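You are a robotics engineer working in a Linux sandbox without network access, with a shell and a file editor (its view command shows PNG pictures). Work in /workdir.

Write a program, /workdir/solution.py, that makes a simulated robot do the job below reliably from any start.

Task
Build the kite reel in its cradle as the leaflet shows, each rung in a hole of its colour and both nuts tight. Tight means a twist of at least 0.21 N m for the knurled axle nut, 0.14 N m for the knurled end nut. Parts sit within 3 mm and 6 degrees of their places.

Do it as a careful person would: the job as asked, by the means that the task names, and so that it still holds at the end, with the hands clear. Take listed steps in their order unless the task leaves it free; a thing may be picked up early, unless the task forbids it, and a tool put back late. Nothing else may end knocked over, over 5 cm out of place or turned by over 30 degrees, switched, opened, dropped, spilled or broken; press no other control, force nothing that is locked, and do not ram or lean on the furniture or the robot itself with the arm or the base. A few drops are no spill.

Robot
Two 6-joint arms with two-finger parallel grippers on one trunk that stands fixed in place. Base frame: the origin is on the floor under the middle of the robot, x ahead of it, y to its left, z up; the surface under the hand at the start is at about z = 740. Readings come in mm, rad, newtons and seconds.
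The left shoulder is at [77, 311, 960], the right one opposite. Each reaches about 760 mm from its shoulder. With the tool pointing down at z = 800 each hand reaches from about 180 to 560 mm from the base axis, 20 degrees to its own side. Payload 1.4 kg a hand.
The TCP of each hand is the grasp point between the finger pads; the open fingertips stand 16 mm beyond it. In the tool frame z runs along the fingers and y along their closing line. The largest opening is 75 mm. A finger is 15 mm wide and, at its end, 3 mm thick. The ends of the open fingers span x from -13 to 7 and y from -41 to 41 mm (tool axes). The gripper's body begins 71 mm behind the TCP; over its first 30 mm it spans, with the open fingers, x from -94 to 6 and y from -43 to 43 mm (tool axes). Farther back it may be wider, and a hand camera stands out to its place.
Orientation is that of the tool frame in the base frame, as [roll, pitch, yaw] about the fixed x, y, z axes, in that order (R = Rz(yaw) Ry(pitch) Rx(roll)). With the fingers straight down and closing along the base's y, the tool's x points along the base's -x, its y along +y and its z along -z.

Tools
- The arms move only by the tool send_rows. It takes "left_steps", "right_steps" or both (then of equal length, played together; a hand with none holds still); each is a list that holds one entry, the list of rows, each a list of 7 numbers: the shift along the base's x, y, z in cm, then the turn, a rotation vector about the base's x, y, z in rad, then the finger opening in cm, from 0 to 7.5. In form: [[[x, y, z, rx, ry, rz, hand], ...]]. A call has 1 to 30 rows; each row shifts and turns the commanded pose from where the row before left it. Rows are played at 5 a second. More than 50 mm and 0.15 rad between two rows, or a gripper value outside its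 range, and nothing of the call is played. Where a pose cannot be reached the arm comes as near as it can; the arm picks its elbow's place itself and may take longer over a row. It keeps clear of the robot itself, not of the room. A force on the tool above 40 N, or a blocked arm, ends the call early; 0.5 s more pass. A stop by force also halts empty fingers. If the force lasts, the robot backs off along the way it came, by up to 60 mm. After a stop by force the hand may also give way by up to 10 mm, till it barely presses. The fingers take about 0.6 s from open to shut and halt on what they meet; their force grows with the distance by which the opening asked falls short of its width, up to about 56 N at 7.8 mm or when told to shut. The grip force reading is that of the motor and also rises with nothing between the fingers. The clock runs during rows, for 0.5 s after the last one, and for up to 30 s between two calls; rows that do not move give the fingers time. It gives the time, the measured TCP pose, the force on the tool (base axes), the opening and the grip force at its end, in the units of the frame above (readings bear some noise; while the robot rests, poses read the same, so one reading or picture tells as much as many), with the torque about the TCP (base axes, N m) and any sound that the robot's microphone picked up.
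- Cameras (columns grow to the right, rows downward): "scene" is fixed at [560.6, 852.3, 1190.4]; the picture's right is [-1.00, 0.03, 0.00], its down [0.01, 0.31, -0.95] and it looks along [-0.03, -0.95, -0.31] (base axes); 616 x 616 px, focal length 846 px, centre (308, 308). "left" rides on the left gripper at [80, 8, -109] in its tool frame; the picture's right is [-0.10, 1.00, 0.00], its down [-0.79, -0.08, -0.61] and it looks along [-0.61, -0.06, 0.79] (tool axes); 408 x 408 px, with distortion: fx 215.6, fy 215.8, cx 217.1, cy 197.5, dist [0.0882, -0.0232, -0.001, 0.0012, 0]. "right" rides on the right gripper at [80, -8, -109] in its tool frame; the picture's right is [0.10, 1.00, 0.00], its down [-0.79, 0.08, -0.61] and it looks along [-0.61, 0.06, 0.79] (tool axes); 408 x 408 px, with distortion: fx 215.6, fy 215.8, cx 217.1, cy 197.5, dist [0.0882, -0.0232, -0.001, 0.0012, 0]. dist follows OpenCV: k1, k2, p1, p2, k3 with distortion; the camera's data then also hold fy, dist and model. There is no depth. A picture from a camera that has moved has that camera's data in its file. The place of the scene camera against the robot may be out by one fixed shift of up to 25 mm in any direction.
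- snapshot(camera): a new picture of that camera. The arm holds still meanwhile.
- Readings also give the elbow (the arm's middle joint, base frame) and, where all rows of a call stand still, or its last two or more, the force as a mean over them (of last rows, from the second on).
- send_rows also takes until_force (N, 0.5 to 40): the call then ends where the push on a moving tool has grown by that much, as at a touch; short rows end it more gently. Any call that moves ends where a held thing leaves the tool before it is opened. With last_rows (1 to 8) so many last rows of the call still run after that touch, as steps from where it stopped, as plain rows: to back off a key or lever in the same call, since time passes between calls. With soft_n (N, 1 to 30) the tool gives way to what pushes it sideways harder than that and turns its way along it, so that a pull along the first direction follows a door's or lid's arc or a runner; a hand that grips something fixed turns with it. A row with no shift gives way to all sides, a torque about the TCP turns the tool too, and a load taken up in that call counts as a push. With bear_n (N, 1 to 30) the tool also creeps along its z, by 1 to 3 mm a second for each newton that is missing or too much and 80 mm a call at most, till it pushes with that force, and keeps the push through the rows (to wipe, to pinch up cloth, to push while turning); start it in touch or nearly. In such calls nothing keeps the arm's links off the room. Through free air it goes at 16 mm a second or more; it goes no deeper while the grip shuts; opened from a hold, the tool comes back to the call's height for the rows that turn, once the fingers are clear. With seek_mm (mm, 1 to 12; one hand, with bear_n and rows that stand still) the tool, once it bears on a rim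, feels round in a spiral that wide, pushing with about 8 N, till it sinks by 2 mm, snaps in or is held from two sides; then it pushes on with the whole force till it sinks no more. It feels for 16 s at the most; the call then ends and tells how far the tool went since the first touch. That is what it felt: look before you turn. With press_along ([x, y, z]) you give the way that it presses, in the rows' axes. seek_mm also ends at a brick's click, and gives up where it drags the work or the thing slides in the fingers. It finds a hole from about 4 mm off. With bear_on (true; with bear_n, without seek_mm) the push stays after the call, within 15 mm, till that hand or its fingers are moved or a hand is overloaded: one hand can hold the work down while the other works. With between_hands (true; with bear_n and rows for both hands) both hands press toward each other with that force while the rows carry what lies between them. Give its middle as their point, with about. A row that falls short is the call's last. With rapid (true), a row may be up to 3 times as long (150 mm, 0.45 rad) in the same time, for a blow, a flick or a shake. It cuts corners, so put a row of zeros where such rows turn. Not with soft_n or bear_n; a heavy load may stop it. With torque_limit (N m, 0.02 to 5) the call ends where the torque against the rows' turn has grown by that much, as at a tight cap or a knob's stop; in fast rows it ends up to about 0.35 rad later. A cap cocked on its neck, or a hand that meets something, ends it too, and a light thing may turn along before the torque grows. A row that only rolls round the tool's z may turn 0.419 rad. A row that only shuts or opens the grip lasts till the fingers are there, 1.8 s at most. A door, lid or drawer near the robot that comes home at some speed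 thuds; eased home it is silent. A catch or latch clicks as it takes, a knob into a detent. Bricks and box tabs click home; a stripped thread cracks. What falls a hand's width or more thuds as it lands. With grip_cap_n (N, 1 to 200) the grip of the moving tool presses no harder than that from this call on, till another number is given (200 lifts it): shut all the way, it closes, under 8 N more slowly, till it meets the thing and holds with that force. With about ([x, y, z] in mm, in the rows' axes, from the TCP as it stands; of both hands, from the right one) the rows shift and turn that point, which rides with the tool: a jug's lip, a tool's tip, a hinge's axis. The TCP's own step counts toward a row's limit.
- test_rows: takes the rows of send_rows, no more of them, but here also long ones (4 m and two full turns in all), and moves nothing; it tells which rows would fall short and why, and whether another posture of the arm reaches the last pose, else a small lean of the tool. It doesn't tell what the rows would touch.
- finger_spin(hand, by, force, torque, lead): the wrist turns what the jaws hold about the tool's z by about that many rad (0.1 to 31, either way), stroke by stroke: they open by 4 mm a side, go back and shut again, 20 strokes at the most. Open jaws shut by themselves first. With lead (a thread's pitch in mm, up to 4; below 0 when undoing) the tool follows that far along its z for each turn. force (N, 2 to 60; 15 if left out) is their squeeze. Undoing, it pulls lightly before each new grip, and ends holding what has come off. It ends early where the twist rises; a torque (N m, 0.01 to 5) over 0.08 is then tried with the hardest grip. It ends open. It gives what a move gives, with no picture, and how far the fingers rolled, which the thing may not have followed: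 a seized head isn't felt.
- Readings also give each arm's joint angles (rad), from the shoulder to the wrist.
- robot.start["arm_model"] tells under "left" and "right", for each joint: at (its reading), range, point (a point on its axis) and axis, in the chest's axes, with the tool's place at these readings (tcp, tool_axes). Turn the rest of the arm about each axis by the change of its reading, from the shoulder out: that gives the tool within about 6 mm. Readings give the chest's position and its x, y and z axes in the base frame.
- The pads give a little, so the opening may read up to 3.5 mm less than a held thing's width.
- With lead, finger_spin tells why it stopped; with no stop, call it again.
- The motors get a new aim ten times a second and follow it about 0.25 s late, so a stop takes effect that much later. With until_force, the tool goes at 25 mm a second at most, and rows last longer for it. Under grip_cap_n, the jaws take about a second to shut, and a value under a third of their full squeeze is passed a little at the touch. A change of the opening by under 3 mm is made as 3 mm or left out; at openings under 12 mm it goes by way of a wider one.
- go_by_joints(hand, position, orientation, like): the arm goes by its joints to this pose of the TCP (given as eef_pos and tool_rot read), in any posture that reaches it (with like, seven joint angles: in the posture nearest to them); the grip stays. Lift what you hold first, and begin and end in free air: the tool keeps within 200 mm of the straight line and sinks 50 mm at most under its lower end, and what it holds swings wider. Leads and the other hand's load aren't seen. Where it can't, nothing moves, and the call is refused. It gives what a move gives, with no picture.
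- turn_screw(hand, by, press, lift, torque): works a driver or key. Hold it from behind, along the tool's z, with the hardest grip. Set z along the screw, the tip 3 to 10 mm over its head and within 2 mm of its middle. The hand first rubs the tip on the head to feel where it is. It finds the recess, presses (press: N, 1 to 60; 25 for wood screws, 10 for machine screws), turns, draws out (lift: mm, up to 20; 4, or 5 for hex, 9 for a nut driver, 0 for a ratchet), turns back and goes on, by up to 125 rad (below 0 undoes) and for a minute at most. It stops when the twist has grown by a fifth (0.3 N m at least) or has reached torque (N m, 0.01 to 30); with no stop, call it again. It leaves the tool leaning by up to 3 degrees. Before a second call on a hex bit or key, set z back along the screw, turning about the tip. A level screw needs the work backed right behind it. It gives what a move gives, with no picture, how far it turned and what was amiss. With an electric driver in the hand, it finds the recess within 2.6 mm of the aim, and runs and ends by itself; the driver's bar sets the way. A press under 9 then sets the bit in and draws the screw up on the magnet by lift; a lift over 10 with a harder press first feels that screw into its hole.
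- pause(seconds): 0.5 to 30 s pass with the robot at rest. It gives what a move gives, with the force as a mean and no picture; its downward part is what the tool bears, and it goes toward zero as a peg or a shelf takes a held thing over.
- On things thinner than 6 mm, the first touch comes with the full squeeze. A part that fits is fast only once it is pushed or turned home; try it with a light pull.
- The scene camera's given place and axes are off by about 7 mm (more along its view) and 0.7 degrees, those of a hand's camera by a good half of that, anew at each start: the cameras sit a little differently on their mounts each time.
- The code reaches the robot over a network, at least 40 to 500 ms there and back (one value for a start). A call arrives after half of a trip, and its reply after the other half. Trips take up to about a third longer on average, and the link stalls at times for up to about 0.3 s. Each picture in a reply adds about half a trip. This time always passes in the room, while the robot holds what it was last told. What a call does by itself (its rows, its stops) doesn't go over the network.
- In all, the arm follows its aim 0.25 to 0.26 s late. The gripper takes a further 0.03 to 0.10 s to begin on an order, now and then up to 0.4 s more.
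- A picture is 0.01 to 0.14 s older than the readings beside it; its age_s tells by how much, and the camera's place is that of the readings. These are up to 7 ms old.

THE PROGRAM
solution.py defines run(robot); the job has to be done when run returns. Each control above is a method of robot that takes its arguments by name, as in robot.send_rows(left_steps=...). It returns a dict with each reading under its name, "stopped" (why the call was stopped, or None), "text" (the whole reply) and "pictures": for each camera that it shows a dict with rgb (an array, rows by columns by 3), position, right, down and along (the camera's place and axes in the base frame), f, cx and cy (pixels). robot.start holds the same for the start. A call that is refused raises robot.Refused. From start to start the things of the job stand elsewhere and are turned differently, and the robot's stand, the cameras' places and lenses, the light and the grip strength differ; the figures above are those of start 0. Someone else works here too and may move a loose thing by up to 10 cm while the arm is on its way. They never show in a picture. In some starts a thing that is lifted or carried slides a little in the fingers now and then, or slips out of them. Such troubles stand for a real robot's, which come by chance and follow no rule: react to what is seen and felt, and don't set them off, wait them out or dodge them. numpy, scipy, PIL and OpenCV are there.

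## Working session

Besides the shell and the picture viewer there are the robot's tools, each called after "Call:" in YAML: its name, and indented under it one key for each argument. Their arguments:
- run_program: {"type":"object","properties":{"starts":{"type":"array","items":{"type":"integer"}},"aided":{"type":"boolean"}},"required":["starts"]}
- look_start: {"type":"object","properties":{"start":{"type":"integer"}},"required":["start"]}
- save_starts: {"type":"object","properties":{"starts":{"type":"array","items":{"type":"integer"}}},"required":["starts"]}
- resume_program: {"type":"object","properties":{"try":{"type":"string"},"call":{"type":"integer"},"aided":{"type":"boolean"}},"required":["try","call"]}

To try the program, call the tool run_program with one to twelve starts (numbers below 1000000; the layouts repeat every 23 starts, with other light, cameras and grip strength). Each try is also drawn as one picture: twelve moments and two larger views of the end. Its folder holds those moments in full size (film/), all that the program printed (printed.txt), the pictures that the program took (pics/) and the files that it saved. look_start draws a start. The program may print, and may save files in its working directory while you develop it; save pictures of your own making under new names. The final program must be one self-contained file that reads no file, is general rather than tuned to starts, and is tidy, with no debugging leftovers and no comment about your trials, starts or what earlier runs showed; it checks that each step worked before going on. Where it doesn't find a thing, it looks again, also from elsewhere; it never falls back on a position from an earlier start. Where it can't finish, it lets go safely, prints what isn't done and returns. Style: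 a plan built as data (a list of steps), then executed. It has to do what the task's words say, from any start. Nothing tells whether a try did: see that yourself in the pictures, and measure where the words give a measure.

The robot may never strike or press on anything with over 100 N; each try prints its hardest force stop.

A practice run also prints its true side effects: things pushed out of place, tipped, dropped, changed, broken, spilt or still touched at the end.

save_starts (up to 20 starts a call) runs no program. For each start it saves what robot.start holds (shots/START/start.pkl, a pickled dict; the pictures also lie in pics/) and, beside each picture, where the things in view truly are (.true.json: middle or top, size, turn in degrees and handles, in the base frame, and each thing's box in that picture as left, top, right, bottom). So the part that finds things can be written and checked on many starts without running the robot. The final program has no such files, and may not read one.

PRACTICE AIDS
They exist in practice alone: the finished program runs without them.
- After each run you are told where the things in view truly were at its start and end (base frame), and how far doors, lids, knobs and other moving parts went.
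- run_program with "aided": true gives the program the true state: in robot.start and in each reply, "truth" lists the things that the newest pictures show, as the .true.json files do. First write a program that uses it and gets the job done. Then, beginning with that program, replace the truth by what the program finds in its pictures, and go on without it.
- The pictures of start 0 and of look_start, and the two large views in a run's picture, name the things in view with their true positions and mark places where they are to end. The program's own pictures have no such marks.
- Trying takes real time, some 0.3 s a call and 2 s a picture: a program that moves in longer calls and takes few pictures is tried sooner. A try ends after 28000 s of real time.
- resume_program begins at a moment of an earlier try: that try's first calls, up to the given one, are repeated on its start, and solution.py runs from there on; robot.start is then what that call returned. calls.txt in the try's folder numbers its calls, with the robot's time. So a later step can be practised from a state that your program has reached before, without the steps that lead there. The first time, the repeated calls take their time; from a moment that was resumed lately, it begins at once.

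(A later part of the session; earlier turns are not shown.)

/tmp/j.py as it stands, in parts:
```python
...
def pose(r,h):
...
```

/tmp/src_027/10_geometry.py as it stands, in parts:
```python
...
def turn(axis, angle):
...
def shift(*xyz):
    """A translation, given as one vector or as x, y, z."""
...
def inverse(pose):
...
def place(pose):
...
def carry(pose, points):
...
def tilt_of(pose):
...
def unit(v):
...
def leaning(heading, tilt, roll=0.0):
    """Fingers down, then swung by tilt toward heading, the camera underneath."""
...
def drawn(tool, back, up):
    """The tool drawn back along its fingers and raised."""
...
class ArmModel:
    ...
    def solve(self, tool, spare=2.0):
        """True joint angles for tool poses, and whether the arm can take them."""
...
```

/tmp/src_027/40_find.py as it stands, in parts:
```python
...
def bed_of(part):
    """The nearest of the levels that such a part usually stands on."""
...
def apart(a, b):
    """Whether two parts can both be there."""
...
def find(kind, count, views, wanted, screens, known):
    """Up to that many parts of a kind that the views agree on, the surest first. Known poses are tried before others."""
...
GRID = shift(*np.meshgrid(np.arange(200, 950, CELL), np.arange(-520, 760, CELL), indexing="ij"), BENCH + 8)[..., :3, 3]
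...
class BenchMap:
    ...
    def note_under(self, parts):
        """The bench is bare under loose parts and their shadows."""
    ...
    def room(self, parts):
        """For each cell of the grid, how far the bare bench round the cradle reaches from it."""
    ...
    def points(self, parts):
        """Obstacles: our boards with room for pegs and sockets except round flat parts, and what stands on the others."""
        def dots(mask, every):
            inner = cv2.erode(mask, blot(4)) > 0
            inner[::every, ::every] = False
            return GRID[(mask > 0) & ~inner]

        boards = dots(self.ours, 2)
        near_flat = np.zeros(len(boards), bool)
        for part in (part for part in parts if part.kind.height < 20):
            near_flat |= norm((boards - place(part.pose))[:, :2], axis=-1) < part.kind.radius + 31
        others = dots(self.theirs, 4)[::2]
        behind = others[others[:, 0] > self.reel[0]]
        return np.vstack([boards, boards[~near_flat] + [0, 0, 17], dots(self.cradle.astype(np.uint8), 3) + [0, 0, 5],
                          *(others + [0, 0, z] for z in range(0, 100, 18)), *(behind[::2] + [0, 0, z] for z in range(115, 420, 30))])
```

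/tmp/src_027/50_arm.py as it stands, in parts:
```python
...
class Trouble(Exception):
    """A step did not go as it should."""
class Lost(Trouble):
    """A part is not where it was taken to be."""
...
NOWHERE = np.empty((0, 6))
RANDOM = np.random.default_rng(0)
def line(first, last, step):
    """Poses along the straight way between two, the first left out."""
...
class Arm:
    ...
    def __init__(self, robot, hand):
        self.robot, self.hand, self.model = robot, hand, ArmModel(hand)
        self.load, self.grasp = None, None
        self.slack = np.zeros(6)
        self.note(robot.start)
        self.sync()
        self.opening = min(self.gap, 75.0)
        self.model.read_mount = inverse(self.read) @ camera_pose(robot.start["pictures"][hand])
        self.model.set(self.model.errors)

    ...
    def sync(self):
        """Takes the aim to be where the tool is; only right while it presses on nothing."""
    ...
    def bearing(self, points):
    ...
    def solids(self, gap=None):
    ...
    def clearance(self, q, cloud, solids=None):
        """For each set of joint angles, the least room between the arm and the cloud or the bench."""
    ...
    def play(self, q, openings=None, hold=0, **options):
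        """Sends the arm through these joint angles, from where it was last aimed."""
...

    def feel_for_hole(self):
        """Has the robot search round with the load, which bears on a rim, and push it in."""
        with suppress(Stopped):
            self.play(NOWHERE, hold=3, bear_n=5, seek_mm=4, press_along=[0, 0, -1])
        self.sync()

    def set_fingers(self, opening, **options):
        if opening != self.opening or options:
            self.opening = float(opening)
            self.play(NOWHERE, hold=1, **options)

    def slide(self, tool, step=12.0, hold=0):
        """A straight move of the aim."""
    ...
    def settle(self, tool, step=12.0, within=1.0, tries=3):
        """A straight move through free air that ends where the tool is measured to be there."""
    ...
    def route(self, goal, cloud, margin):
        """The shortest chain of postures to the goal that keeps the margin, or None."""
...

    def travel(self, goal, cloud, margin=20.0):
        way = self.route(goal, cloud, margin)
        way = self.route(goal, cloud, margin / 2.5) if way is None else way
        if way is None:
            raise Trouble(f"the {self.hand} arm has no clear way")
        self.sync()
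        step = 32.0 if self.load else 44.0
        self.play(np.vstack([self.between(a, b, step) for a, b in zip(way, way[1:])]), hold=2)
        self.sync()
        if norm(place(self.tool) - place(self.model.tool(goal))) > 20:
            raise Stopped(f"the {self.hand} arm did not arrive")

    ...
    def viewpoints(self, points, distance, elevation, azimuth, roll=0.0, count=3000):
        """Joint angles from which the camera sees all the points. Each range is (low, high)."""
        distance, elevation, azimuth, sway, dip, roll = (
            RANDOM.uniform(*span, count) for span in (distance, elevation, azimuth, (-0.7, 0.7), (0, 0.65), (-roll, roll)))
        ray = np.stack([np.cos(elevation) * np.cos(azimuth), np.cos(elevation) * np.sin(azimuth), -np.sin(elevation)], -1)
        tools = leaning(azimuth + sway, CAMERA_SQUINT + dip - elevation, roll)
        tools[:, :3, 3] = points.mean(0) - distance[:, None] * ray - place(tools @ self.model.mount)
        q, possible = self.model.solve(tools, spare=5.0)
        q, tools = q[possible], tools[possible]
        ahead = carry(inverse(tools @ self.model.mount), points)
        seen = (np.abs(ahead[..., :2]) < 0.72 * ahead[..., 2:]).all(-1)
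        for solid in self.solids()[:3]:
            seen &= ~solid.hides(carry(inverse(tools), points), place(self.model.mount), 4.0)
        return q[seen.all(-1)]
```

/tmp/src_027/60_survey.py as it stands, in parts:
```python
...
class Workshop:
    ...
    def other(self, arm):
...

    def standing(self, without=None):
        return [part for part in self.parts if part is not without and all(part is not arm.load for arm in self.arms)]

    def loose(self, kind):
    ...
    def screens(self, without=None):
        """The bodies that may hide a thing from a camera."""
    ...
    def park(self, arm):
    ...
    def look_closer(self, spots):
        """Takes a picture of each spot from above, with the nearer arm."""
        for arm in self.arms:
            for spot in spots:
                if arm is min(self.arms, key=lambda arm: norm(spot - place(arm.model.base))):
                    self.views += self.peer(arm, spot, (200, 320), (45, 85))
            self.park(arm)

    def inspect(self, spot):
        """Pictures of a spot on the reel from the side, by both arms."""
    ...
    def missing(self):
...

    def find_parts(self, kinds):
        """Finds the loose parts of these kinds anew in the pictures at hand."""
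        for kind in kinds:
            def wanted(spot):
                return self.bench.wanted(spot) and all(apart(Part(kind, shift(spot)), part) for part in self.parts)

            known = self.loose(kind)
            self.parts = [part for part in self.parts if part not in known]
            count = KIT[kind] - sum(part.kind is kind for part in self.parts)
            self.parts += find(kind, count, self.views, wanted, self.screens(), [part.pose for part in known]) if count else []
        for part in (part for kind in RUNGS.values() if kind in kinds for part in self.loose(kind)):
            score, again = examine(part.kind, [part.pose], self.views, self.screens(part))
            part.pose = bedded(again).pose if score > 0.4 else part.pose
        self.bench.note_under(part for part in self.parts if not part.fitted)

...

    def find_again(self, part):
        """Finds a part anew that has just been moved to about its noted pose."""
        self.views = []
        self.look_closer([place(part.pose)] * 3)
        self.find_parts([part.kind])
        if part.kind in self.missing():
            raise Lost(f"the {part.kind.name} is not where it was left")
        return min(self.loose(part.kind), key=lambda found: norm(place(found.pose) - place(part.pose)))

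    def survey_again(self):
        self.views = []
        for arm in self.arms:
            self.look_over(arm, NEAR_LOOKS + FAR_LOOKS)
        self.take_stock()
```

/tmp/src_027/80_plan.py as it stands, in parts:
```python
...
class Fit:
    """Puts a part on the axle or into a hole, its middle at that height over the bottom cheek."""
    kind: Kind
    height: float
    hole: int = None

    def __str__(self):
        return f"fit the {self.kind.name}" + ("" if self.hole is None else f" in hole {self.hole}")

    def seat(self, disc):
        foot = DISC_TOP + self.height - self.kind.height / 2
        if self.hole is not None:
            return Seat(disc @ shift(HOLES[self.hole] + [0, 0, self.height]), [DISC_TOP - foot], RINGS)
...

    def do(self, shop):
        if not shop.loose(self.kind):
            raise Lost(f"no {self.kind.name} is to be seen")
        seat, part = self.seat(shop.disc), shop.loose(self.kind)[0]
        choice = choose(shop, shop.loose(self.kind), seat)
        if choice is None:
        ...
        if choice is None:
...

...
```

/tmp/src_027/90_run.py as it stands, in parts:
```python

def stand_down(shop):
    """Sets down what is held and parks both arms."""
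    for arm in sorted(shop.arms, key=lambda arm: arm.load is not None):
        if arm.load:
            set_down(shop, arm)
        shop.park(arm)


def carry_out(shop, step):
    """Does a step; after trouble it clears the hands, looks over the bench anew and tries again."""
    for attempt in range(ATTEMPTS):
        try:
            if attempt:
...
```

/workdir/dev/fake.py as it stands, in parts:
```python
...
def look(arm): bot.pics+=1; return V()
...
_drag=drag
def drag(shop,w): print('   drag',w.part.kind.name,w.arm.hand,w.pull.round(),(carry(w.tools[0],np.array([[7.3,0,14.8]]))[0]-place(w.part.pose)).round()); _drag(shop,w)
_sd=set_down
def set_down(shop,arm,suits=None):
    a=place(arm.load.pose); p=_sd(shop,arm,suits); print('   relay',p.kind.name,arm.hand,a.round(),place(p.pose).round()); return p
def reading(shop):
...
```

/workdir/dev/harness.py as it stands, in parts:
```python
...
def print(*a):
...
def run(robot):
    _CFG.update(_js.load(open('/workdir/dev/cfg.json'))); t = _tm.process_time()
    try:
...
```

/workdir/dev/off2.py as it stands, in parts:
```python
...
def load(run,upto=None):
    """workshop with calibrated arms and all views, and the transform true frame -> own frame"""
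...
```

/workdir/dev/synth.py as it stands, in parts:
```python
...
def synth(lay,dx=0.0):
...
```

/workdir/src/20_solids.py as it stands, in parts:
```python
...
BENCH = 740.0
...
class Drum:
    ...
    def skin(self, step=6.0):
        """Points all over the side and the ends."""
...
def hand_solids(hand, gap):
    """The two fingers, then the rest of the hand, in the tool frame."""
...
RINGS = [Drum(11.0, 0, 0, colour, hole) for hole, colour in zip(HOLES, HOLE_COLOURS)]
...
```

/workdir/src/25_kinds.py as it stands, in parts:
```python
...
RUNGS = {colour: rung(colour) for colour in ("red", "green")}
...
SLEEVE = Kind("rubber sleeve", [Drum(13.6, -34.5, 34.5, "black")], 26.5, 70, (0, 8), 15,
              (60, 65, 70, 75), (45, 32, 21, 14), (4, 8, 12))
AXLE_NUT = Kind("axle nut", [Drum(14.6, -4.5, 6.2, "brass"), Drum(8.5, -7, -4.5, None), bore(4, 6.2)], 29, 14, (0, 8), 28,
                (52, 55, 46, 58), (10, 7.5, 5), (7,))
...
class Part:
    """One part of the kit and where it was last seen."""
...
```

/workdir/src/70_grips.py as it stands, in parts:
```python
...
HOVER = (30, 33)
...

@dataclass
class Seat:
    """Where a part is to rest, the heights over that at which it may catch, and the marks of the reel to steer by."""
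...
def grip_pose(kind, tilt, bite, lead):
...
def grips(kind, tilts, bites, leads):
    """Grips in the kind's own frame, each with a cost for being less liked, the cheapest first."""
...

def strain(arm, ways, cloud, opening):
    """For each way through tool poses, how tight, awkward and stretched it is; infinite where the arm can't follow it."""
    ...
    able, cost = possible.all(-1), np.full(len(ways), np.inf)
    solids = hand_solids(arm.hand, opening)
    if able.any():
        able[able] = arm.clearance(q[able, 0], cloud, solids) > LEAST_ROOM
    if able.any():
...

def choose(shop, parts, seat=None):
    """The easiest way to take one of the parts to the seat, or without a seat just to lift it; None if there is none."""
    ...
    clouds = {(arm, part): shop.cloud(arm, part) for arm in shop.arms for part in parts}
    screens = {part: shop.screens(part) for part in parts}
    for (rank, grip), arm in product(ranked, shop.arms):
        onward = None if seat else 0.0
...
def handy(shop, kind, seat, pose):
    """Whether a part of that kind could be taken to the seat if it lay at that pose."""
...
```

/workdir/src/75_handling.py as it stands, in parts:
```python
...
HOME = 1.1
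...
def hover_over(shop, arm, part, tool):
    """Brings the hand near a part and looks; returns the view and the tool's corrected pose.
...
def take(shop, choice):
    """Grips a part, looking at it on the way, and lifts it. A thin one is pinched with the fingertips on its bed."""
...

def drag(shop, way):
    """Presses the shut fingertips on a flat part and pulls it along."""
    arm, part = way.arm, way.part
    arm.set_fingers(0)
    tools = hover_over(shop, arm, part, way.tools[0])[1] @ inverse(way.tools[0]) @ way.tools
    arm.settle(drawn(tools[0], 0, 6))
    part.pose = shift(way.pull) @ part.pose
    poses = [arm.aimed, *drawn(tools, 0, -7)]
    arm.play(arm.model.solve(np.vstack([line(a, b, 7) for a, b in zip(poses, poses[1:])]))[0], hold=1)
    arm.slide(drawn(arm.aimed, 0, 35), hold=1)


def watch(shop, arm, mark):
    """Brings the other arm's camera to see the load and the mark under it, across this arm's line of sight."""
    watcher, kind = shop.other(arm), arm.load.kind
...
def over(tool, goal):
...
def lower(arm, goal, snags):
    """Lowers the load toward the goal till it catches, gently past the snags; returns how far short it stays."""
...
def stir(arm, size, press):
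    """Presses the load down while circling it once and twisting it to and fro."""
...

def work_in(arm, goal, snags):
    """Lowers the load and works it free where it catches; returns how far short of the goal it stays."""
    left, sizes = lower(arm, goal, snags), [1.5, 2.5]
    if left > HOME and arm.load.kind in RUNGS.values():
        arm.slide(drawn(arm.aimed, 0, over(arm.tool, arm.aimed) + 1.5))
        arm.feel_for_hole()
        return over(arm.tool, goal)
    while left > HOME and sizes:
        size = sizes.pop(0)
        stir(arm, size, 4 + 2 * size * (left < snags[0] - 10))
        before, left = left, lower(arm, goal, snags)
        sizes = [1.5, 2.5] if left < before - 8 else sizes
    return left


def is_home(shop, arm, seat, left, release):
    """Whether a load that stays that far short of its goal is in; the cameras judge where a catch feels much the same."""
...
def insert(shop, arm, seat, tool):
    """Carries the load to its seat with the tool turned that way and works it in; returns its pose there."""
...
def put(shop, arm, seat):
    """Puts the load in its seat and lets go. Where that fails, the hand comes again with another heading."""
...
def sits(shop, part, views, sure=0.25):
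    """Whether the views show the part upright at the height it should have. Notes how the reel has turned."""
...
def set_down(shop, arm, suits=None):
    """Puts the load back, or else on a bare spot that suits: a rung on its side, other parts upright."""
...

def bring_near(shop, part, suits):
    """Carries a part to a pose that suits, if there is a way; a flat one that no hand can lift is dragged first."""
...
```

```bash
cd /workdir; cp -r src /tmp/src_ctx9; python - <<'E'
import sys; sys.path.insert(0,'tools'); from ed import *
f='src/50_arm.py'
cut(f,'    def feel_for_hole(self):','    def set_fingers(','''    def feel_for_hole(self):
        """Has the robot search round with the load, which bears on a rim, and push it in.

        Only a stop brings the robot's aim back to the tool, so a search that ends without one is followed by a touch."""
        with suppress(Stopped):
            self.play(NOWHERE, hold=3, bear_n=5, seek_mm=4, press_along=[0, 0, -1])
            for _ in range(2):
                self.sync()
                self.play(self.model.solve(line(self.aimed, drawn(self.aimed, 0, -7.5), 2.5))[0], until_force=0.5)
        self.sync()

''')
cut(f,'    def travel(self','        self.sync()\n        step = 32','''    def back_out(self, cloud):
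        """Draws the hand back or up, whichever way leaves it the most room."""
        self.sync()
        ways = [[drawn(self.tool, share * back, share * up) for share in np.linspace(0.2, 1, 5)] for back, up in ((55, 8), (35, 35), (0, 50))]
        q, possible = self.model.solve(np.array(ways), spare=-3.0)
        if possible.all(1).any():
            self.play(max(q[possible.all(1)], key=lambda way: self.clearance(way, cloud).sum()), hold=1)

    def travel(self, goal, cloud, margin=20.0):
        way = self.route(goal, cloud, margin)
        way = self.route(goal, cloud, margin / 2.5) if way is None else way
        if way is None and self.clearance(self.q, cloud)[0] < margin / 2.5:
            self.back_out(cloud)
            way = self.route(goal, cloud, margin / 2.5)
        if way is None:
            raise Trouble(f"the {self.hand} arm has no clear way")
''')
f='src/75_handling.py'
cut(f,'def work_in(','def is_home(','''def work_in(arm, goal, snags):
    """Lowers the load and works it free where it catches; returns how far short of the goal it stays."""
    pin = arm.load.kind in RUNGS.values()
    left, sizes = lower(arm, goal, snags), [1.5] if pin else [1.5, 2.5]
    while left > HOME and sizes:
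        size = sizes.pop(0)
        stir(arm, size, 4 + 2 * size * (left < snags[0] - 10))
        before, left = left, lower(arm, goal, snags)
        sizes = [1.5, 2.5] if left < before - 8 else sizes
    if pin and left > 2.5:
        arm.slide(drawn(arm.aimed, 0, over(arm.tool, arm.aimed) + 1.5))
        arm.feel_for_hole()
    return over(arm.tool, goal)


''')
f='src/90_run.py'
cut(f,'def stand_down(','def carry_out(','''def stand_down(shop):
    """Sets down what is held and parks both arms. One may have to wait for the other to get out of its way."""
    first, second = sorted(shop.arms, key=lambda arm: arm.load is not None)
    with suppress(Trouble):
        shop.park(first)
    for arm in (second, first):
        if arm.load:
            set_down(shop, arm)
        shop.park(arm)


''')
E
cat > /tmp/rk.py <<'E'
exec(open('/workdir/dev/synth.py').read())
for lay in (4,11,17):
    shop=synth(lay,0); print(lay,'disc',place(shop.disc).round())
    for p in shop.parts: print('   ',p.kind.name,place(p.pose).round(),[round(float(norm((place(p.pose)-place(a.model.base))[:2]))) for a in shop.arms], round(float(np.degrees(tilt_of(p.pose)))))
E
sh tools/build.sh harness; python /tmp/rk.py
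```

```text
2196 solution.py
4 disc [570.  50. 793.]
    red rung [442. 316. 782.] [725, 382] 0
    green rung [431. 276. 782.] [685, 372] 0
    red rung [407. 195. 782.] [605, 363] 0
    green rung [465. 222. 782.] [661, 412] 0
    red rung [477. 263. 782.] [701, 419] 0
    green rung [419. 236. 782.] [645, 365] 0
    red rung [453. 182. 782.] [622, 410] 0
    green rung [488. 303. 782.] [739, 428] 0
    top cheek [ 637. -147.  752.] [597, 730] 0
    hub tube [702.  28. 765.] [721, 697] 0
    steel washer [ 432. -111.  757.] [417, 554] 0
    finger guard [703. 226. 757.] [831, 647] 0
    rubber sleeve [386. 391. 775.] [764, 338] 0
    nylon washer [ 434. -211.  757.] [384, 633] 0
    axle nut [748. -43. 747.] [734, 769] 0
    end nut [ 515. -265.  749.] [456, 725] 0
11 disc [620.  50. 793.]
    red rung [549. 361. 782.] [822, 493] 0
    green rung [535. 321. 782.] [782, 475] 0
    red rung [505. 243. 782.] [702, 449] 0
    green rung [565. 265. 782.] [758, 506] 0
    red rung [580. 304. 782.] [797, 520] 0
    green rung [520. 282. 782.] [742, 460] 0
    red rung [550. 226. 782.] [719, 496] 0
    green rung [594. 344. 782.] [837, 536] 0
    top cheek [ 709. -192.  752.] [658, 814] 0
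    hub tube [721. 265. 773.] [870, 662] 0
    steel washer [526. -82. 757.] [514, 603] 0
    finger guard [740. 197. 757.] [842, 688] 0
    rubber sleeve [471.  93. 775.] [569, 460] 0
    nylon washer [ 502. -179.  757.] [458, 652] 0
    axle nut [749. -50. 747.] [733, 773] 0
    end nut [ 468. -136.  755.] [440, 597] 25
17 disc [ 620. -100.  793.]
    red rung [503. 191. 782.] [661, 456] 0
    green rung [495. 150. 782.] [626, 460] 0
    red rung [480.  67. 782.] [558, 480] 0
    green rung [535. 100. 782.] [621, 515] 0
    red rung [543. 141. 782.] [654, 508] 0
    green rung [488. 109. 782.] [592, 469] 0
    red rung [527.  59. 782.] [589, 526] 0
    green rung [550. 182. 782.] [687, 504] 0
    top cheek [ 704. -313.  752.] [644, 889] 0
    hub tube [625.  91. 765.] [687, 602] 0
    steel washer [ 509. -265.  757.] [450, 722] 0
    finger guard [751.  50. 757.] [775, 735] 0
    rubber sleeve [622.  26. 775.] [650, 625] 0
    nylon washer [ 492. -364.  757.] [437, 792] 0
    axle nut [764. -73. 747.] [740, 797] 0
    end nut [ 466. -179.  749.] [424, 628] 0
```

```bash
cd /workdir; python - <<'E'
import sys; sys.path.insert(0,'tools'); from ed import *
f='src/70_grips.py'
sub(f,'''def strain(arm, ways, cloud, opening):''','''def strain(arm, ways, cloud, opening, with_load=False):''')
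sub(f,'''    solids = hand_solids(arm.hand, opening)
    if able.any():
        able[able]''','''    solids = arm.solids() if with_load else hand_solids(arm.hand, opening)
    if able.any():
        able[able]''')
cut(f,'def choose(shop','    screens = {part','''def choose(shop, parts, seat=None, ranked=None, arms=None):
    """The easiest way to take one of the parts to the seat, or without a seat just to lift it; None if there is none."""
    kind, arms, best, lowest_cost = parts[0].kind, arms or shop.arms, None, np.inf
    if ranked is None:
        ranked = grips(kind, kind.tilts, kind.bites, kind.leads)
        ranked += [] if seat else grips(kind, (35, 20, 5), kind.bites[:2], (4,)) + grips(kind, (72, 77, 82), (10,), (12,))
    clouds = {(arm, part): shop.cloud(arm, part) for arm in arms for part in parts}
''')
sub(f,"for (rank, grip), arm in product(ranked, shop.arms):","for (rank, grip), arm in product(ranked, arms):")
cut(f,'@dataclass\nclass Drag:',None,'''def choose_rake(shop, part):
    """A way for the arm nearest to a far part to take a long one by its end, to reach behind the far one; or None."""
    choices = (choose(shop, shop.loose(kind), ranked=grips(kind, (53, 58, 63), (14, 18), kind.leads[:0:-1]), arms=[shop.nearest(place(part.pose))])
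               for kind in (SLEEVE, *RUNGS.values()) if shop.loose(kind))
    return next(filter(None, choices), None)


@dataclass
class Drag:
    """A way to pull a flat part along: the tool's poses and how far the part goes."""
    arm: Arm
    part: Part
    tools: np.ndarray
    pull: np.ndarray


def touching(arm, spot):
    """Tool poses with the shut fingertips, or the foot of the nearly upright load, on the spot."""
    sway, tilt, roll = rad(np.array(list(product(range(-60, 61, 10), range(40, 81, 5), range(-105, 106, 15)))).T)
    tools = leaning(arm.bearing(spot) + sway, tilt, roll)
    if arm.load:
        tools, tips = tools[(tools @ arm.grasp)[:, 2, 2] > np.cos(rad(25))], carry(arm.grasp, arm.load.kind.skin)
    else:
        tips = np.vstack([finger.corners[:6] for finger in hand_solids(arm.hand, 0)[:2]])
    tips = carry(tools, tips)
    return shift(spot - tips[np.arange(len(tips)), tips[..., 2].argmin(1)]) @ tools


def pulling(arm, spot, pull, cloud):
    """The easiest tool poses that take the tip from the spot along the pull, or None. The hand may rear up on the way."""
    tools = touching(arm, spot)
    cost = strain(arm, np.stack([tools, drawn(tools, 0, 20 if arm.load else 8), drawn(tools, *HOVER)], -3), cloud, 0, bool(arm.load))
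    tools = tools[np.argsort(cost)[:min(40, np.isfinite(cost).sum())]]
    share, facing = np.linspace(0, 1, 8), turn(Z, arm.bearing(spot))
    swings = facing @ turn(Y, np.outer(rad([0, 10, 20]), share)) @ inverse(facing)
    moves = shift(spot + np.outer(share, pull * [1, 1, 0])) @ swings @ shift(-spot)
    ways = (moves[:, None] @ tools[:, None]).reshape(-1, len(share), 4, 4)
    passed = np.concatenate([drawn(ways[:, -1:], 0, pull[2]), ways, drawn(ways[:, -1:], 0, 25)], 1)
    cost = strain(arm, passed, cloud, 0, bool(arm.load))
    return shift(0, 0, share * pull[2]) @ ways[cost.argmin()] if np.isfinite(cost).any() else None


def pulling_spots(arm, part, ahead):
    """Where a load is put behind a part. Fingertips press behind its middle, so that it tips late at an edge."""
    kind, middle = part.kind, place(part.pose)
    if arm.load:
        return [middle + [0, 0, 4.5 - kind.height / 2] - (kind.radius + 12) * ahead]
    return middle + [0, 0, kind.drums[0].high] - kind.radius * np.outer([0.55, 0.3, 0.05], ahead)


def choose_drag(shop, part, arms, will_do):
    """A way to pull a flat part to a bare spot that will do, or None."""
    kind, middle = part.kind, place(part.pose)
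    spots = GRID[::3, ::3].reshape(-1, 3) + [0, 0, kind.height / 2 - 8]
    pulls = (spots - middle)[shop.bench.room(shop.standing(part))[::3, ::3].ravel() > kind.radius + 3]
    pulls = pulls[(norm(pulls, axis=1) > 30) & (norm(pulls, axis=1) < 150)]
    raised = shop.bench.cradle | (shop.bench.ours > 0) & (bed_of(part) == BENCH)
    in_the_way = np.vstack([other.points() for other in shop.standing(part)] + [GRID[raised]])
    in_the_way = in_the_way[in_the_way[:, 2] < middle[2] + kind.height] - middle
    for arm in sorted(arms, key=lambda arm: norm(middle - place(arm.model.base))):
        cloud, out = shop.cloud(arm, part), norm((middle + pulls - place(arm.model.base))[:, :2], axis=1)
        remote = np.where(out < 710, norm(pulls, axis=1) + 3 * np.maximum(out - 650, 0), np.inf)
        while np.isfinite(remote).any():
            pull = pulls[remote.argmin()]
            remote[norm(pulls - pull, axis=1) < 20] = np.inf
            if norm((in_the_way - np.linspace(0.2, 1, 9)[:, None, None] * pull)[..., :2], axis=-1).min() < kind.radius:
                continue
            ways = (pulling(arm, spot, pull, cloud) for spot in pulling_spots(arm, part, unit(pull * [1, 1, 0])))
            tools = next((tools for tools in ways if tools is not None), None)
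            if tools is not None and will_do(shift(middle + pull)):
                return Drag(arm, part, tools, pull)
    return None
''')
f='src/75_handling.py'
cut(f,'def drag(shop','def watch(','''def drag(shop, way):
    """Pulls a flat part along, under the shut fingertips or with the foot of the load."""
    arm, part = way.arm, way.part
    arm.set_fingers(0)
    tools = hover_over(shop, arm, part, way.tools[0])[1] @ inverse(way.tools[0]) @ way.tools
    for height in (20, 0) if arm.load else (6,):
        arm.settle(drawn(tools[0], 0, height), within=1.5)
    part.pose = shift(way.pull) @ part.pose
    poses = [arm.aimed, *drawn(tools, 0, 0 if arm.load else -7)]
    arm.play(arm.model.solve(np.vstack([line(a, b, 7) for a, b in zip(poses, poses[1:])]))[0], hold=1)
    arm.slide(drawn(arm.aimed, 0, 35), hold=1)


''')
cut(f,'def bring_near(',None,'''def pull_near(shop, part, will_do):
    """Pulls a flat part to a pose that will do, as far as there is a way. A nut is raked, as it tips under the fingertips."""
    rake = None if part.kind.thin else choose_rake(shop, part)
    if rake:
        take(shop, rake)
    for _ in range(4):
        way = choose_drag(shop, part, [rake.arm] if rake else shop.arms, will_do)
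        if way is None:
            break
        drag(shop, way)
        shop.find_again(part)
        if will_do(part.pose):
            break
    if rake:
        shop.find_again(set_down(shop, rake.arm))


def bring_near(shop, part, suits):
    """Carries a part to a pose that suits, if there is a way; a flat one that no hand can lift is pulled nearer first."""
    if part.kind.height < 20 and choose(shop, [part]) is None:
        pull_near(shop, part, lambda pose: handy(shop, part.kind, None, pose) or suits(pose))
    choice = None if suits(part.pose) else choose(shop, [part])
    if choice:
        take(shop, choice)
        shop.find_again(set_down(shop, choice.arm, suits))
''')
f='src/60_survey.py'
sub(f,'''    def standing(self''','''    def nearest(self, spot):
        return min(self.arms, key=lambda arm: norm(spot - place(arm.model.base)))

    def standing(self''')
sub(f,"if arm is min(self.arms, key=lambda arm: norm(spot - place(arm.model.base))):","if arm is self.nearest(spot):")
cut(f,'    def find_again(','    def survey_again','''    def find_again(self, part):
        """Corrects the pose of a part that has just been moved to about there."""
        self.views = []
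        self.look_closer([place(part.pose)] * 3)
        found = find(part.kind, 1, self.views, partial(self.vacant, part.kind, part), self.screens(part), [part.pose])
        if not found:
            raise Lost(f"the {part.kind.name} is not where it was left")
        part.pose = found[0].pose
        self.bench.note_under([part])

''')
sub(f,'''        for kind in kinds:
            def wanted(spot):
                return self.bench.wanted(spot) and all(apart(Part(kind, shift(spot)), part) for part in self.parts)

            known = self.loose(kind)''','''        for kind in kinds:
            known, wanted = self.loose(kind), partial(self.vacant, kind, None)''')
sub(f,'''    def find_parts(self''','''    def vacant(self, kind, without, spot):
        """Whether a part of that kind can lie on the spot."""
        return self.bench.wanted(spot) and all(apart(Part(kind, shift(spot)), part) for part in self.standing(without))

    def find_parts(self''')
f='src/50_arm.py'
sub(f,"for solid in self.solids()[:3]:","for solid in self.solids()[:3] + self.solids()[6:]:")
f='src/40_find.py'
sub(f,'''        near_flat = np.zeros(len(boards), bool)
        for part in (part for part in parts if part.kind.height < 20):
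            near_flat |= norm((boards - place(part.pose))[:, :2], axis=-1) < part.kind.radius + 31
''','''        tops = boards + [0, 0, 17]
        for part in parts:
            near = norm((boards - place(part.pose))[:, :2], axis=-1) < part.kind.radius + 31
            if part.kind.height < 20:
                tops[near] = boards[near]
            elif tilt_of(part.pose) > 1:
                tops[near, 2] = np.clip(part.pose[2, 3] - part.kind.radius - 3, boards[near, 2], tops[near, 2])
''')
sub(f,"np.vstack([boards, boards[~near_flat] + [0, 0, 17], dots(","np.vstack([boards, tops, dots(")
sub(f,"our boards with room for pegs and sockets except round flat parts,","our boards with room for pegs and sockets except round flat or lying parts,")
E
grep -n "find_again\|choose_drag" src/* dev/harness.py dev/fake.py
```

```text
src/60_survey.py:180:    def find_again(self, part):
src/70_grips.py:193:def choose_drag(shop, part, arms, will_do):
src/75_handling.py:387:        way = choose_drag(shop, part, [rake.arm] if rake else shop.arms, will_do)
src/75_handling.py:391:        shop.find_again(part)
src/75_handling.py:395:        shop.find_again(set_down(shop, rake.arm))
src/75_handling.py:405:        shop.find_again(set_down(shop, choice.arm, suits))
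dev/harness.py:61:_wrap(Workshop, 'find_again', lambda r, n0, shop, part: _ev('found', n0=n0, was=part.pose, parts=[(p.kind.name, p.pose) for p in shop.loose(part.kind)]))
dev/fake.py:37:Workshop.find_again=lambda shop,part: ([shop.park(a) for a in shop.arms],part)[1]
```

```bash
cd /workdir; python - <<'E'
import sys; sys.path.insert(0,'tools'); from ed import *
f='src/80_plan.py'
sub(f,'''    hole: int = None

''','''    hole: int = None
    begun: bool = False

''')
cut(f,'''    def do(self, shop):
        if not shop.loose''','@dataclass\nclass Tighten','''    def fetch(self, shop, seat):
        """Takes a loose part of the kind in a way that suits the seat; returns the arm and the part."""
        if not shop.loose(self.kind):
            raise Lost(f"no {self.kind.name} is to be seen")
        choice = choose(shop, shop.loose(self.kind), seat)
        if choice is None:
            bring_near(shop, shop.loose(self.kind)[0], partial(handy, shop, self.kind, seat))
            choice = choose(shop, shop.loose(self.kind), seat)
        if choice is None:
            raise Trouble(f"no arm can bring the {self.kind.name} to its place")
        take(shop, choice)
        return choice.arm, choice.part

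    def do(self, shop):
        seat = self.seat(shop.disc)
        part = Part(self.kind, seat.pose, fitted=True)
        if self.begun and self.kind in shop.missing() and sits(shop, part, shop.inspect(place(seat.pose)), sure=0.4):
            return shop.parts.append(part)
        arm, part = self.fetch(shop, seat)
        self.begun = True
        try:
            put(shop, arm, seat)
            part.fitted = sits(shop, part, [each.look() for each in shop.arms if each is arm or seat.marks is not RINGS])
        except Lost as trouble:
            print(f"Looking for it, as {trouble}.")
            part.pose = seat.pose
        shop.park(shop.other(arm))
        shop.park(arm)
        part.fitted = part.fitted or sits(shop, part, shop.inspect(place(seat.pose)), sure=0.36)
        if not part.fitted:
            raise Lost(f"the {self.kind.name} does not sit in its place")


''')
sub(f,'''    def do(self, shop):
        seat = self.seat(shop.disc)
        part =''','''    def do(self, shop):
        """On a repeat, a part that is missing from the bench is first looked for in the seat."""
        seat = self.seat(shop.disc)
        part =''')
sub('dev/harness.py',"_CFG.update(_js.load(open('/workdir/dev/cfg.json')))","_CFG.update(_js.load(open('/workdir/dev/cfg.json')))")
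sub('dev/fake.py',"""def drag(shop,w): print('   drag',w.part.kind.name,w.arm.hand,w.pull.round(),(carry(w.tools[0],np.array([[7.3,0,14.8]]))[0]-place(w.part.pose)).round()); _drag(shop,w)""",
"""def drag(shop,w):
    print('   drag',w.part.kind.name,w.arm.hand,w.pull.round(),(carry(w.tools[0],np.array([[7.3,0,14.8]]))[0]-place(w.part.pose)).round(),w.arm.load and (w.arm.load.kind.name,np.degrees([tilt_of(w.tools[k]@w.arm.grasp) for k in(0,-1)]).round(),w.arm.model.solve(w.tools[0])[0].round(2))); _drag(shop,w)
    if w.arm.load and SLIP: w.part.pose=shift(-w.pull+unit(w.pull)*min(SLIP,norm(w.pull))+np.cross(unit(w.pull),[0,0,1])*RANDOM.choice([-15,15]))@w.part.pose
SLIP=float(os.environ.get('SLIP',0))""")
sub('dev/fake.py',"exec(open('/workdir/dev/synth.py').read())","import os; exec(open('/workdir/dev/synth.py').read())")
E
sh tools/build.sh harness; nproc; for a in "4 4,-12 4,12" "11 11,-12 11,12" "17 17,-12 17,12"; do (SLIP=35 python dev/fake.py '[-1,11]' $a > "/tmp/o_${a:0:2}.txt" 2>&1 &) ; done; sleep 200; cat /tmp/o_4\ .txt /tmp/o_11.txt /tmp/o_17.txt
```

```text
2250 solution.py
2
   drag axle nut right [-80.  -9.   0.] [ 8.  5. 47.] ('red rung', array([21., 21.]), array([ 0.4,  1.4,  0.5, -0.2,  0. , -0.2]))
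   relay red rung right [407. 195. 782.] [ 488. -340.  747.]
4 -1:20 11:23 total 109 s 43 calls 9 pics cpu 20
   drag axle nut right [-80.  -9.   0.] [12. -9. 47.] ('red rung', array([21., 21.]), array([ 0.4,  1.5,  0.2, -0.1,  0.2,  0.3]))
   relay red rung right [407. 195. 782.] [ 488. -340.  747.]
4,-12 -1:19 11:23 total 107 s 42 calls 9 pics cpu 18
   drag axle nut right [-68. -21.   0.] [ 7. 10. 47.] ('red rung', array([21., 14.]), array([ 0.4,  1.3,  0.6, -0.3,  0. , -0.2]))
   relay red rung right [407. 195. 782.] [ 500. -340.  747.]
4,12 -1:20 11:23 total 107 s 43 calls 9 pics cpu 14
   drag axle nut right [-81. -26.   0.] [14.  3. 52.] ('rubber sleeve', array([22.,  2.]), array([ 0.3,  1.4,  0.6, -0.4, -0. , -0. ]))
   relay rubber sleeve right [471.  93. 775.] [471.  93. 775.]
11 -1:18 11:23 total 103 s 41 calls 9 pics cpu 15
   drag axle nut right [-93. -26.   0.] [14.  2. 52.] ('rubber sleeve', array([22.,  2.]), array([ 0.3,  1.5,  0.4, -0.3, -0. , -0. ]))
   relay rubber sleeve right [471.  93. 775.] [471.  93. 775.]
11,-12 -1:18 11:23 total 104 s 41 calls 9 pics cpu 15
   drag axle nut right [-69. -26.   0.] [13.  5. 52.] ('rubber sleeve', array([22., 12.]), array([ 0.3,  1.3,  0.7, -0.4, -0. , -0. ]))
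   relay rubber sleeve right [471.  93. 775.] [471.  93. 775.]
   relay axle nut right [711. -48. 747.] [644. -88. 747.]
11,12 -1:30 11:23 total 131 s 53 calls 11 pics cpu 16
   relay rubber sleeve right [622.  26. 775.] [622.  26. 775.]
   relay rubber sleeve right [622.  26. 775.] [622.  26. 775.]
17 -1:12 11:!no arm can bring the axle nut to its place total 54 s 24 calls 4 pics cpu 20
   relay rubber sleeve right [622.  26. 775.] [622.  26. 775.]
   relay rubber sleeve right [622.  26. 775.] [622.  26. 775.]
17,-12 -1:12 11:!no arm can bring the axle nut to its place total 54 s 24 calls 4 pics cpu 14
   drag axle nut right [ -24. -123.    0.] [-5. 21. 53.] ('rubber sleeve', array([21., 21.]), array([ 0.2,  1.4,  0.4, -0. , -0.6, -0.5]))
   drag axle nut right [-15. -80.   0.] [-5. 21. 53.] ('rubber sleeve', array([21., 21.]), array([ 0.2,  1.2,  0.8, -0.3, -0.6, -0.5]))
   drag axle nut right [ 18. -60.   0.] [-2. 30. 53.] ('rubber sleeve', array([2., 2.]), array([ 0.2,  1.1,  0.8,  0.1, -0.2, -0.1]))
   relay rubber sleeve right [622.  26. 775.] [622.  26. 775.]
   relay axle nut right [ 718. -174.  747.] [ 620. -232.  747.]
17,12 -1:43 11:23 total 175 s 66 calls 13 pics cpu 26
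```

```bash
cd /workdir; cat > /tmp/rk2.py <<'E'
exec(open('/workdir/dev/synth.py').read())
lay,dx=int(sys.argv[1]),float(sys.argv[2])
shop=synth(lay,dx); nut=shop.loose(AXLE_NUT)[0]; arm=shop.nearest(place(nut.pose)); mid=place(nut.pose)
print('liftable map (rows x, cols y)')
ys=np.arange(-280,0,20)
room=shop.bench.room(shop.standing(nut))
print('    ',' '.join('%4d'%y for y in ys))
for x in range(790,690,-15):
    row=[]
    for y in ys:
        r=room[int((x-200)/4),int((y+520)/4)]
        row.append('   #' if r<nut.kind.radius else '   Y' if handy(shop,AXLE_NUT,None,shift(x,y,747.)) else '   .')
    print(x,' ',' '.join(row))
for kind in (SLEEVE,RUNGS['red']):
  for tilt,bite,lead in ((53,14,11.5),(45,14,11.5),(63,14,11.5)):
    arm.load=shop.loose(kind)[0]; arm.grasp=inverse(grip_pose(kind,tilt,bite,lead)); arm.gap=kind.width; cloud=shop.cloud(arm,nut); out=[]
    for a in range(150,300,15):
        d=np.array([np.cos(rad(a)),np.sin(rad(a)),0]); spot=pulling_spots(arm,nut,d)[0]
        tools=touching(arm,spot); c0=strain(arm,tools[:,None],cloud,0,True); c=strain(arm, np.stack([tools, drawn(tools, 0, 20), drawn(tools, *HOVER)], -3), cloud, 0, True)
        out.append('%d:%d/%d/%s'%(a,np.isfinite(c0).sum(),np.isfinite(c).sum(),''.join('YN'[pulling(arm,spot,d*L,cloud) is None] for L in (40,80,130))))
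    print(kind.name,tilt,' '.join(out))
E
python /tmp/rk2.py 17 0 > /tmp/a.txt & python /tmp/rk2.py 17 -12 > /tmp/b.txt; wait; cat /tmp/a.txt /tmp/b.txt
```

```text
liftable map (rows x, cols y)
     -280 -260 -240 -220 -200 -180 -160 -140 -120 -100  -80  -60  -40  -20
790      #    #    #    #    #    #    #    #    #    #    #    #    #    #
775      #    #    Y    Y    .    .    .    .    .    .    .    .    .    .
760      #    #    Y    Y    Y    Y    .    .    .    .    .    .    .    .
745      #    #    #    Y    Y    Y    Y    .    .    .    .    .    .    .
730      #    #    #    Y    Y    Y    .    .    .    .    .    .    .    .
715      #    #    #    Y    #    #    #    #    #    #    #    #    #    #
700      #    #    #    Y    #    #    #    #    #    #    #    #    #    #
rubber sleeve 53 150:1/1/NNN 165:0/0/NNN 180:0/0/NNN 195:0/0/NNN 210:0/0/NNN 225:0/0/NNN 240:0/0/NNN 255:0/0/NNN 270:0/0/NNN 285:2/2/YNN
rubber sleeve 45 150:1/1/NNN 165:0/0/NNN 180:0/0/NNN 195:0/0/NNN 210:0/0/NNN 225:0/0/NNN 240:0/0/NNN 255:0/0/NNN 270:0/0/NNN 285:0/0/NNN
rubber sleeve 63 150:0/0/NNN 165:0/0/NNN 180:0/0/NNN 195:0/0/NNN 210:0/0/NNN 225:0/0/NNN 240:0/0/NNN 255:0/0/NNN 270:0/0/NNN 285:0/0/NNN
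red rung 53 150:1/1/NNN 165:1/1/NNN 180:1/1/NNN 195:0/0/NNN 210:0/0/NNN 225:0/0/NNN 240:0/0/NNN 255:1/1/YYY 270:1/0/NNN 285:1/0/NNN
red rung 45 150:1/1/NNN 165:0/0/NNN 180:0/0/NNN 195:0/0/NNN 210:0/0/NNN 225:0/0/NNN 240:0/0/NNN 255:0/0/NNN 270:0/0/NNN 285:2/0/NNN
red rung 63 150:2/2/YNN 165:0/0/NNN 180:0/0/NNN 195:0/0/NNN 210:0/0/NNN 225:0/0/NNN 240:0/0/NNN 255:0/0/NNN 270:0/0/NNN 285:1/0/NNN
liftable map (rows x, cols y)
     -280 -260 -240 -220 -200 -180 -160 -140 -120 -100  -80  -60  -40  -20
790      #    #    #    #    #    #    #    #    #    #    #    #    #    #
775      #    #    .    .    .    .    .    .    .    .    .    .    .    .
760      #    #    Y    Y    Y    .    .    .    .    .    .    .    .    .
745      #    #    #    Y    Y    Y    .    .    .    .    .    .    .    .
730      #    #    #    Y    Y    Y    .    .    .    .    .    .    .    .
715      #    #    #    Y    #    #    #    #    #    #    #    #    #    #
700      #    #    #    Y    #    #    #    #    #    #    #    #    #    #
rubber sleeve 53 150:0/0/NNN 165:0/0/NNN 180:0/0/NNN 195:0/0/NNN 210:0/0/NNN 225:0/0/NNN 240:0/0/NNN 255:0/0/NNN 270:0/0/NNN 285:0/0/NNN
rubber sleeve 45 150:0/0/NNN 165:0/0/NNN 180:0/0/NNN 195:0/0/NNN 210:0/0/NNN 225:0/0/NNN 240:0/0/NNN 255:0/0/NNN 270:0/0/NNN 285:0/0/NNN
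rubber sleeve 63 150:0/0/NNN 165:0/0/NNN 180:0/0/NNN 195:0/0/NNN 210:0/0/NNN 225:0/0/NNN 240:0/0/NNN 255:0/0/NNN 270:0/0/NNN 285:0/0/NNN
red rung 53 150:0/0/NNN 165:0/0/NNN 180:0/0/NNN 195:0/0/NNN 210:0/0/NNN 225:0/0/NNN 240:0/0/NNN 255:0/0/NNN 270:0/0/NNN 285:1/0/NNN
red rung 45 150:0/0/NNN 165:0/0/NNN 180:0/0/NNN 195:0/0/NNN 210:0/0/NNN 225:0/0/NNN 240:0/0/NNN 255:0/0/NNN 270:0/0/NNN 285:0/0/NNN
red rung 63 150:0/0/NNN 165:0/0/NNN 180:0/0/NNN 195:0/0/NNN 210:0/0/NNN 225:0/0/NNN 240:0/0/NNN 255:0/0/NNN 270:0/0/NNN 285:0/0/NNN
```

```bash
cd /workdir; ls shots/17/pics shots/40 2>&1 | head; python - <<'E'
import pickle,glob,re
import numpy as np
out=[]
for f in sorted(glob.glob('/workdir/runs/02[47]*/ckpt.pkl')):
    ck=pickle.load(open(f,'rb'))
    k=min(ck); st=ck[k][1]
    out.append((f.split('/')[-2],st['arms']['right']['errors'][6:9].round(0),st['arms']['left']['errors'][6:9].round(0)))
for o in out: print(o)
E
```

```text
ls: cannot access 'shots/40': No such file or directory
shots/17/pics:
000_left.json
000_left.png
000_left.true.json
000_right.json
000_right.png
000_right.true.json
000_scene.json
000_scene.png
('024_start39', array([0., 0., 0.]), array([-14.,   1.,   3.]))
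('024_start41', array([ 0., -0.,  0.]), array([-0.,  2., -4.]))
('024_start44', array([ 0., -0.,  1.]), array([-6., -3.,  0.]))
('024_start46', array([ 0.,  0., -4.]), array([-18.,  -4.,   3.]))
('024_start49', array([ 0., -0., -2.]), array([-4.,  2., -3.]))
('024_start51', array([0., 0., 0.]), array([ 1., -8.,  1.]))
('024_start53', array([-0.,  0.,  0.]), array([18., -0., -6.]))
('024_start58', array([0., 0., 1.]), array([ 5., -1., -3.]))
('024_start59', array([-0., -0., -3.]), array([-16.,  -7.,  -1.]))
('024_start61', array([ 0.,  0., -5.]), array([-14.,   2.,  -4.]))
('027_start71', array([0., 0., 1.]), array([ 0., -6.,  0.]))
('027_start73', array([ 0., -0., -1.]), array([14., -2.,  1.]))
('027_start75', array([-0., -0., -4.]), array([-40., -11.,   2.]))
('027_start78', array([ 0., -0., -1.]), array([-4.,  2., -1.]))
('027_start79', array([ 0., -0.,  1.]), array([ 9., -0., -1.]))
('027_start80', array([-0., -0.,  0.]), array([30., -8., -8.]))
('027_start83', array([-0., -0., -0.]), array([ 4.,  1., -1.]))
('027_start87', array([ 0.,  0., -1.]), array([-2., -0., -4.]))
('027_start88', array([-0., -0., -1.]), array([ 9., -7., -0.]))
('027_start89', array([ 0., -0., -2.]), array([ 0., -0.,  1.]))
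('027_start90', array([ 0., -0., -0.]), array([-7., -3., -2.]))
('027_start91', array([ 0., -0., -1.]), array([ 8., -3.,  1.]))
```

```bash
cd /workdir; cat > /tmp/rk2.py <<'E'
exec(open('/workdir/dev/synth.py').read())
lay,dx=int(sys.argv[1]),float(sys.argv[2])
shop=synth(lay,dx); nut=shop.loose(AXLE_NUT)[0]; arm=shop.nearest(place(nut.pose)); mid=place(nut.pose)
def touching(arm,spot):
    sway,tilt,roll=(rad(RANDOM.uniform(a,b,12000)) for a,b in ((-45,45),(50,100),(-100,100)))
    tools = leaning(arm.bearing(spot) + sway, tilt, roll)
    if arm.load: tools, tips = tools[(tools @ arm.grasp)[:, 2, 2] > np.cos(rad(LEAN))], carry(arm.grasp, arm.load.kind.skin[arm.load.kind.skin[:,2]<-20])
    else: tips = np.vstack([finger.corners[:6] for finger in hand_solids(arm.hand, 0)[:2]])
    tips = carry(tools, tips)
    return shift(spot - tips[np.arange(len(tips)), tips[..., 2].argmin(1)]) @ tools
kind=RUNGS['red']
for LEAN in (25,40,60):
  for tilt,bite,lead in ((53,14,11.5),(35,14,7),(65,14,11.5)):
    arm.load=shop.loose(kind)[0]; arm.grasp=inverse(grip_pose(kind,tilt,bite,lead)); arm.gap=kind.width; cloud=shop.cloud(arm,nut); out=[]
    for a in (180,210,240,255,270,285):
        d=np.array([np.cos(rad(a)),np.sin(rad(a)),0]); spot=pulling_spots(arm,nut,d)[0]
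        tools=touching(arm,spot); c = strain(arm, np.stack([tools, drawn(tools, 0, 20), drawn(tools, *HOVER)], -3), cloud, 0, True)
        out.append('%d:%d/%d'%(a,np.isfinite(c).sum(),len(tools)))
        if a==255 and np.isfinite(c).any():
            t=tools[c.argmin()]; out.append('(q %s axis %s c %.1f)'%(arm.model.solve(t)[0].round(2),(t@arm.grasp)[:3,2].round(2),c.min()))
    print(LEAN,kind.name,tilt,' '.join(out),flush=True)
arm.load=None; arm.gap=0
for name,spot in (('top',mid+[0,0,6.2]),('side',mid+[0,20,-1])):
    tools=touching(arm,spot); c = strain(arm, np.stack([tools, drawn(tools, 0, 8), drawn(tools, *HOVER)], -3), cloud, 0); print(name,np.isfinite(c).sum())
E
python /tmp/rk2.py 17 0 > /tmp/a.txt & python /tmp/rk2.py 17 -12 > /tmp/b.txt; wait; cat /tmp/a.txt /tmp/b.txt
```

```text
25 red rung 53 180:3/1598 210:0/1708 240:1/1630 255:1/1619 (q [ 0.2  1.5  0.3 -0.  -0.5 -0.4] axis [-0.3 -0.1  0.9] c 10.9) 270:1/1610 285:1/1625
25 red rung 35 180:0/503 210:0/467 240:0/503 255:0/482 270:0/506 285:0/464
25 red rung 65 180:1/2188 210:0/2251 240:0/2227 255:1/2235 (q [ 0.2  1.5  0.2 -0.1 -0.6 -0.6] axis [-0.3  0.1  0.9] c 15.1) 270:1/2160 285:1/2121
40 red rung 53 180:14/3848 210:4/3816 240:1/3785 255:1/3883 (q [ 0.2  1.5  0.2  0.  -0.5 -0.5] axis [-0.3 -0.1  0.9] c 13.6) 270:1/3980 285:0/3804
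40 red rung 35 180:16/2239 210:7/2264 240:5/2296 255:5/2262 (q [ 0.2  1.5  0.3 -0.1 -0.7 -0.7] axis [-0.5 -0.4  0.8] c 8.3) 270:8/2269 285:14/2328
40 red rung 65 180:5/4621 210:0/4635 240:0/4672 255:0/4641 270:0/4676 285:0/4516
60 red rung 53 180:11/7426 210:3/7552 240:0/7472 255:0/7451 270:1/7485 285:2/7545
60 red rung 35 180:22/6389 210:4/6424 240:3/6367 255:7/6486 (q [ 0.2  1.4  0.4 -0.  -0.5 -0.5] axis [-0.5 -0.3  0.8] c 8.3) 270:7/6358 285:26/6464
60 red rung 65 180:2/7554 210:0/7492 240:0/7529 255:0/7531 270:0/7592 285:0/7571
top 0
side 0
25 red rung 53 180:0/1598 210:0/1708 240:0/1630 255:0/1619 270:0/1610 285:0/1625
25 red rung 35 180:0/503 210:0/467 240:0/503 255:0/482 270:0/506 285:0/464
25 red rung 65 180:0/2188 210:0/2251 240:0/2227 255:0/2235 270:0/2160 285:0/2121
40 red rung 53 180:0/3848 210:0/3816 240:0/3785 255:0/3883 270:0/3980 285:0/3804
40 red rung 35 180:0/2239 210:1/2264 240:0/2296 255:0/2262 270:0/2269 285:1/2328
40 red rung 65 180:0/4621 210:0/4635 240:0/4672 255:0/4641 270:0/4676 285:0/4516
60 red rung 53 180:0/7426 210:0/7552 240:0/7472 255:0/7451 270:0/7485 285:0/7545
60 red rung 35 180:3/6389 210:0/6424 240:0/6367 255:0/6486 270:1/6358 285:3/6464
60 red rung 65 180:0/7554 210:0/7492 240:0/7529 255:0/7531 270:0/7592 285:0/7571
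top 0
side 0
```

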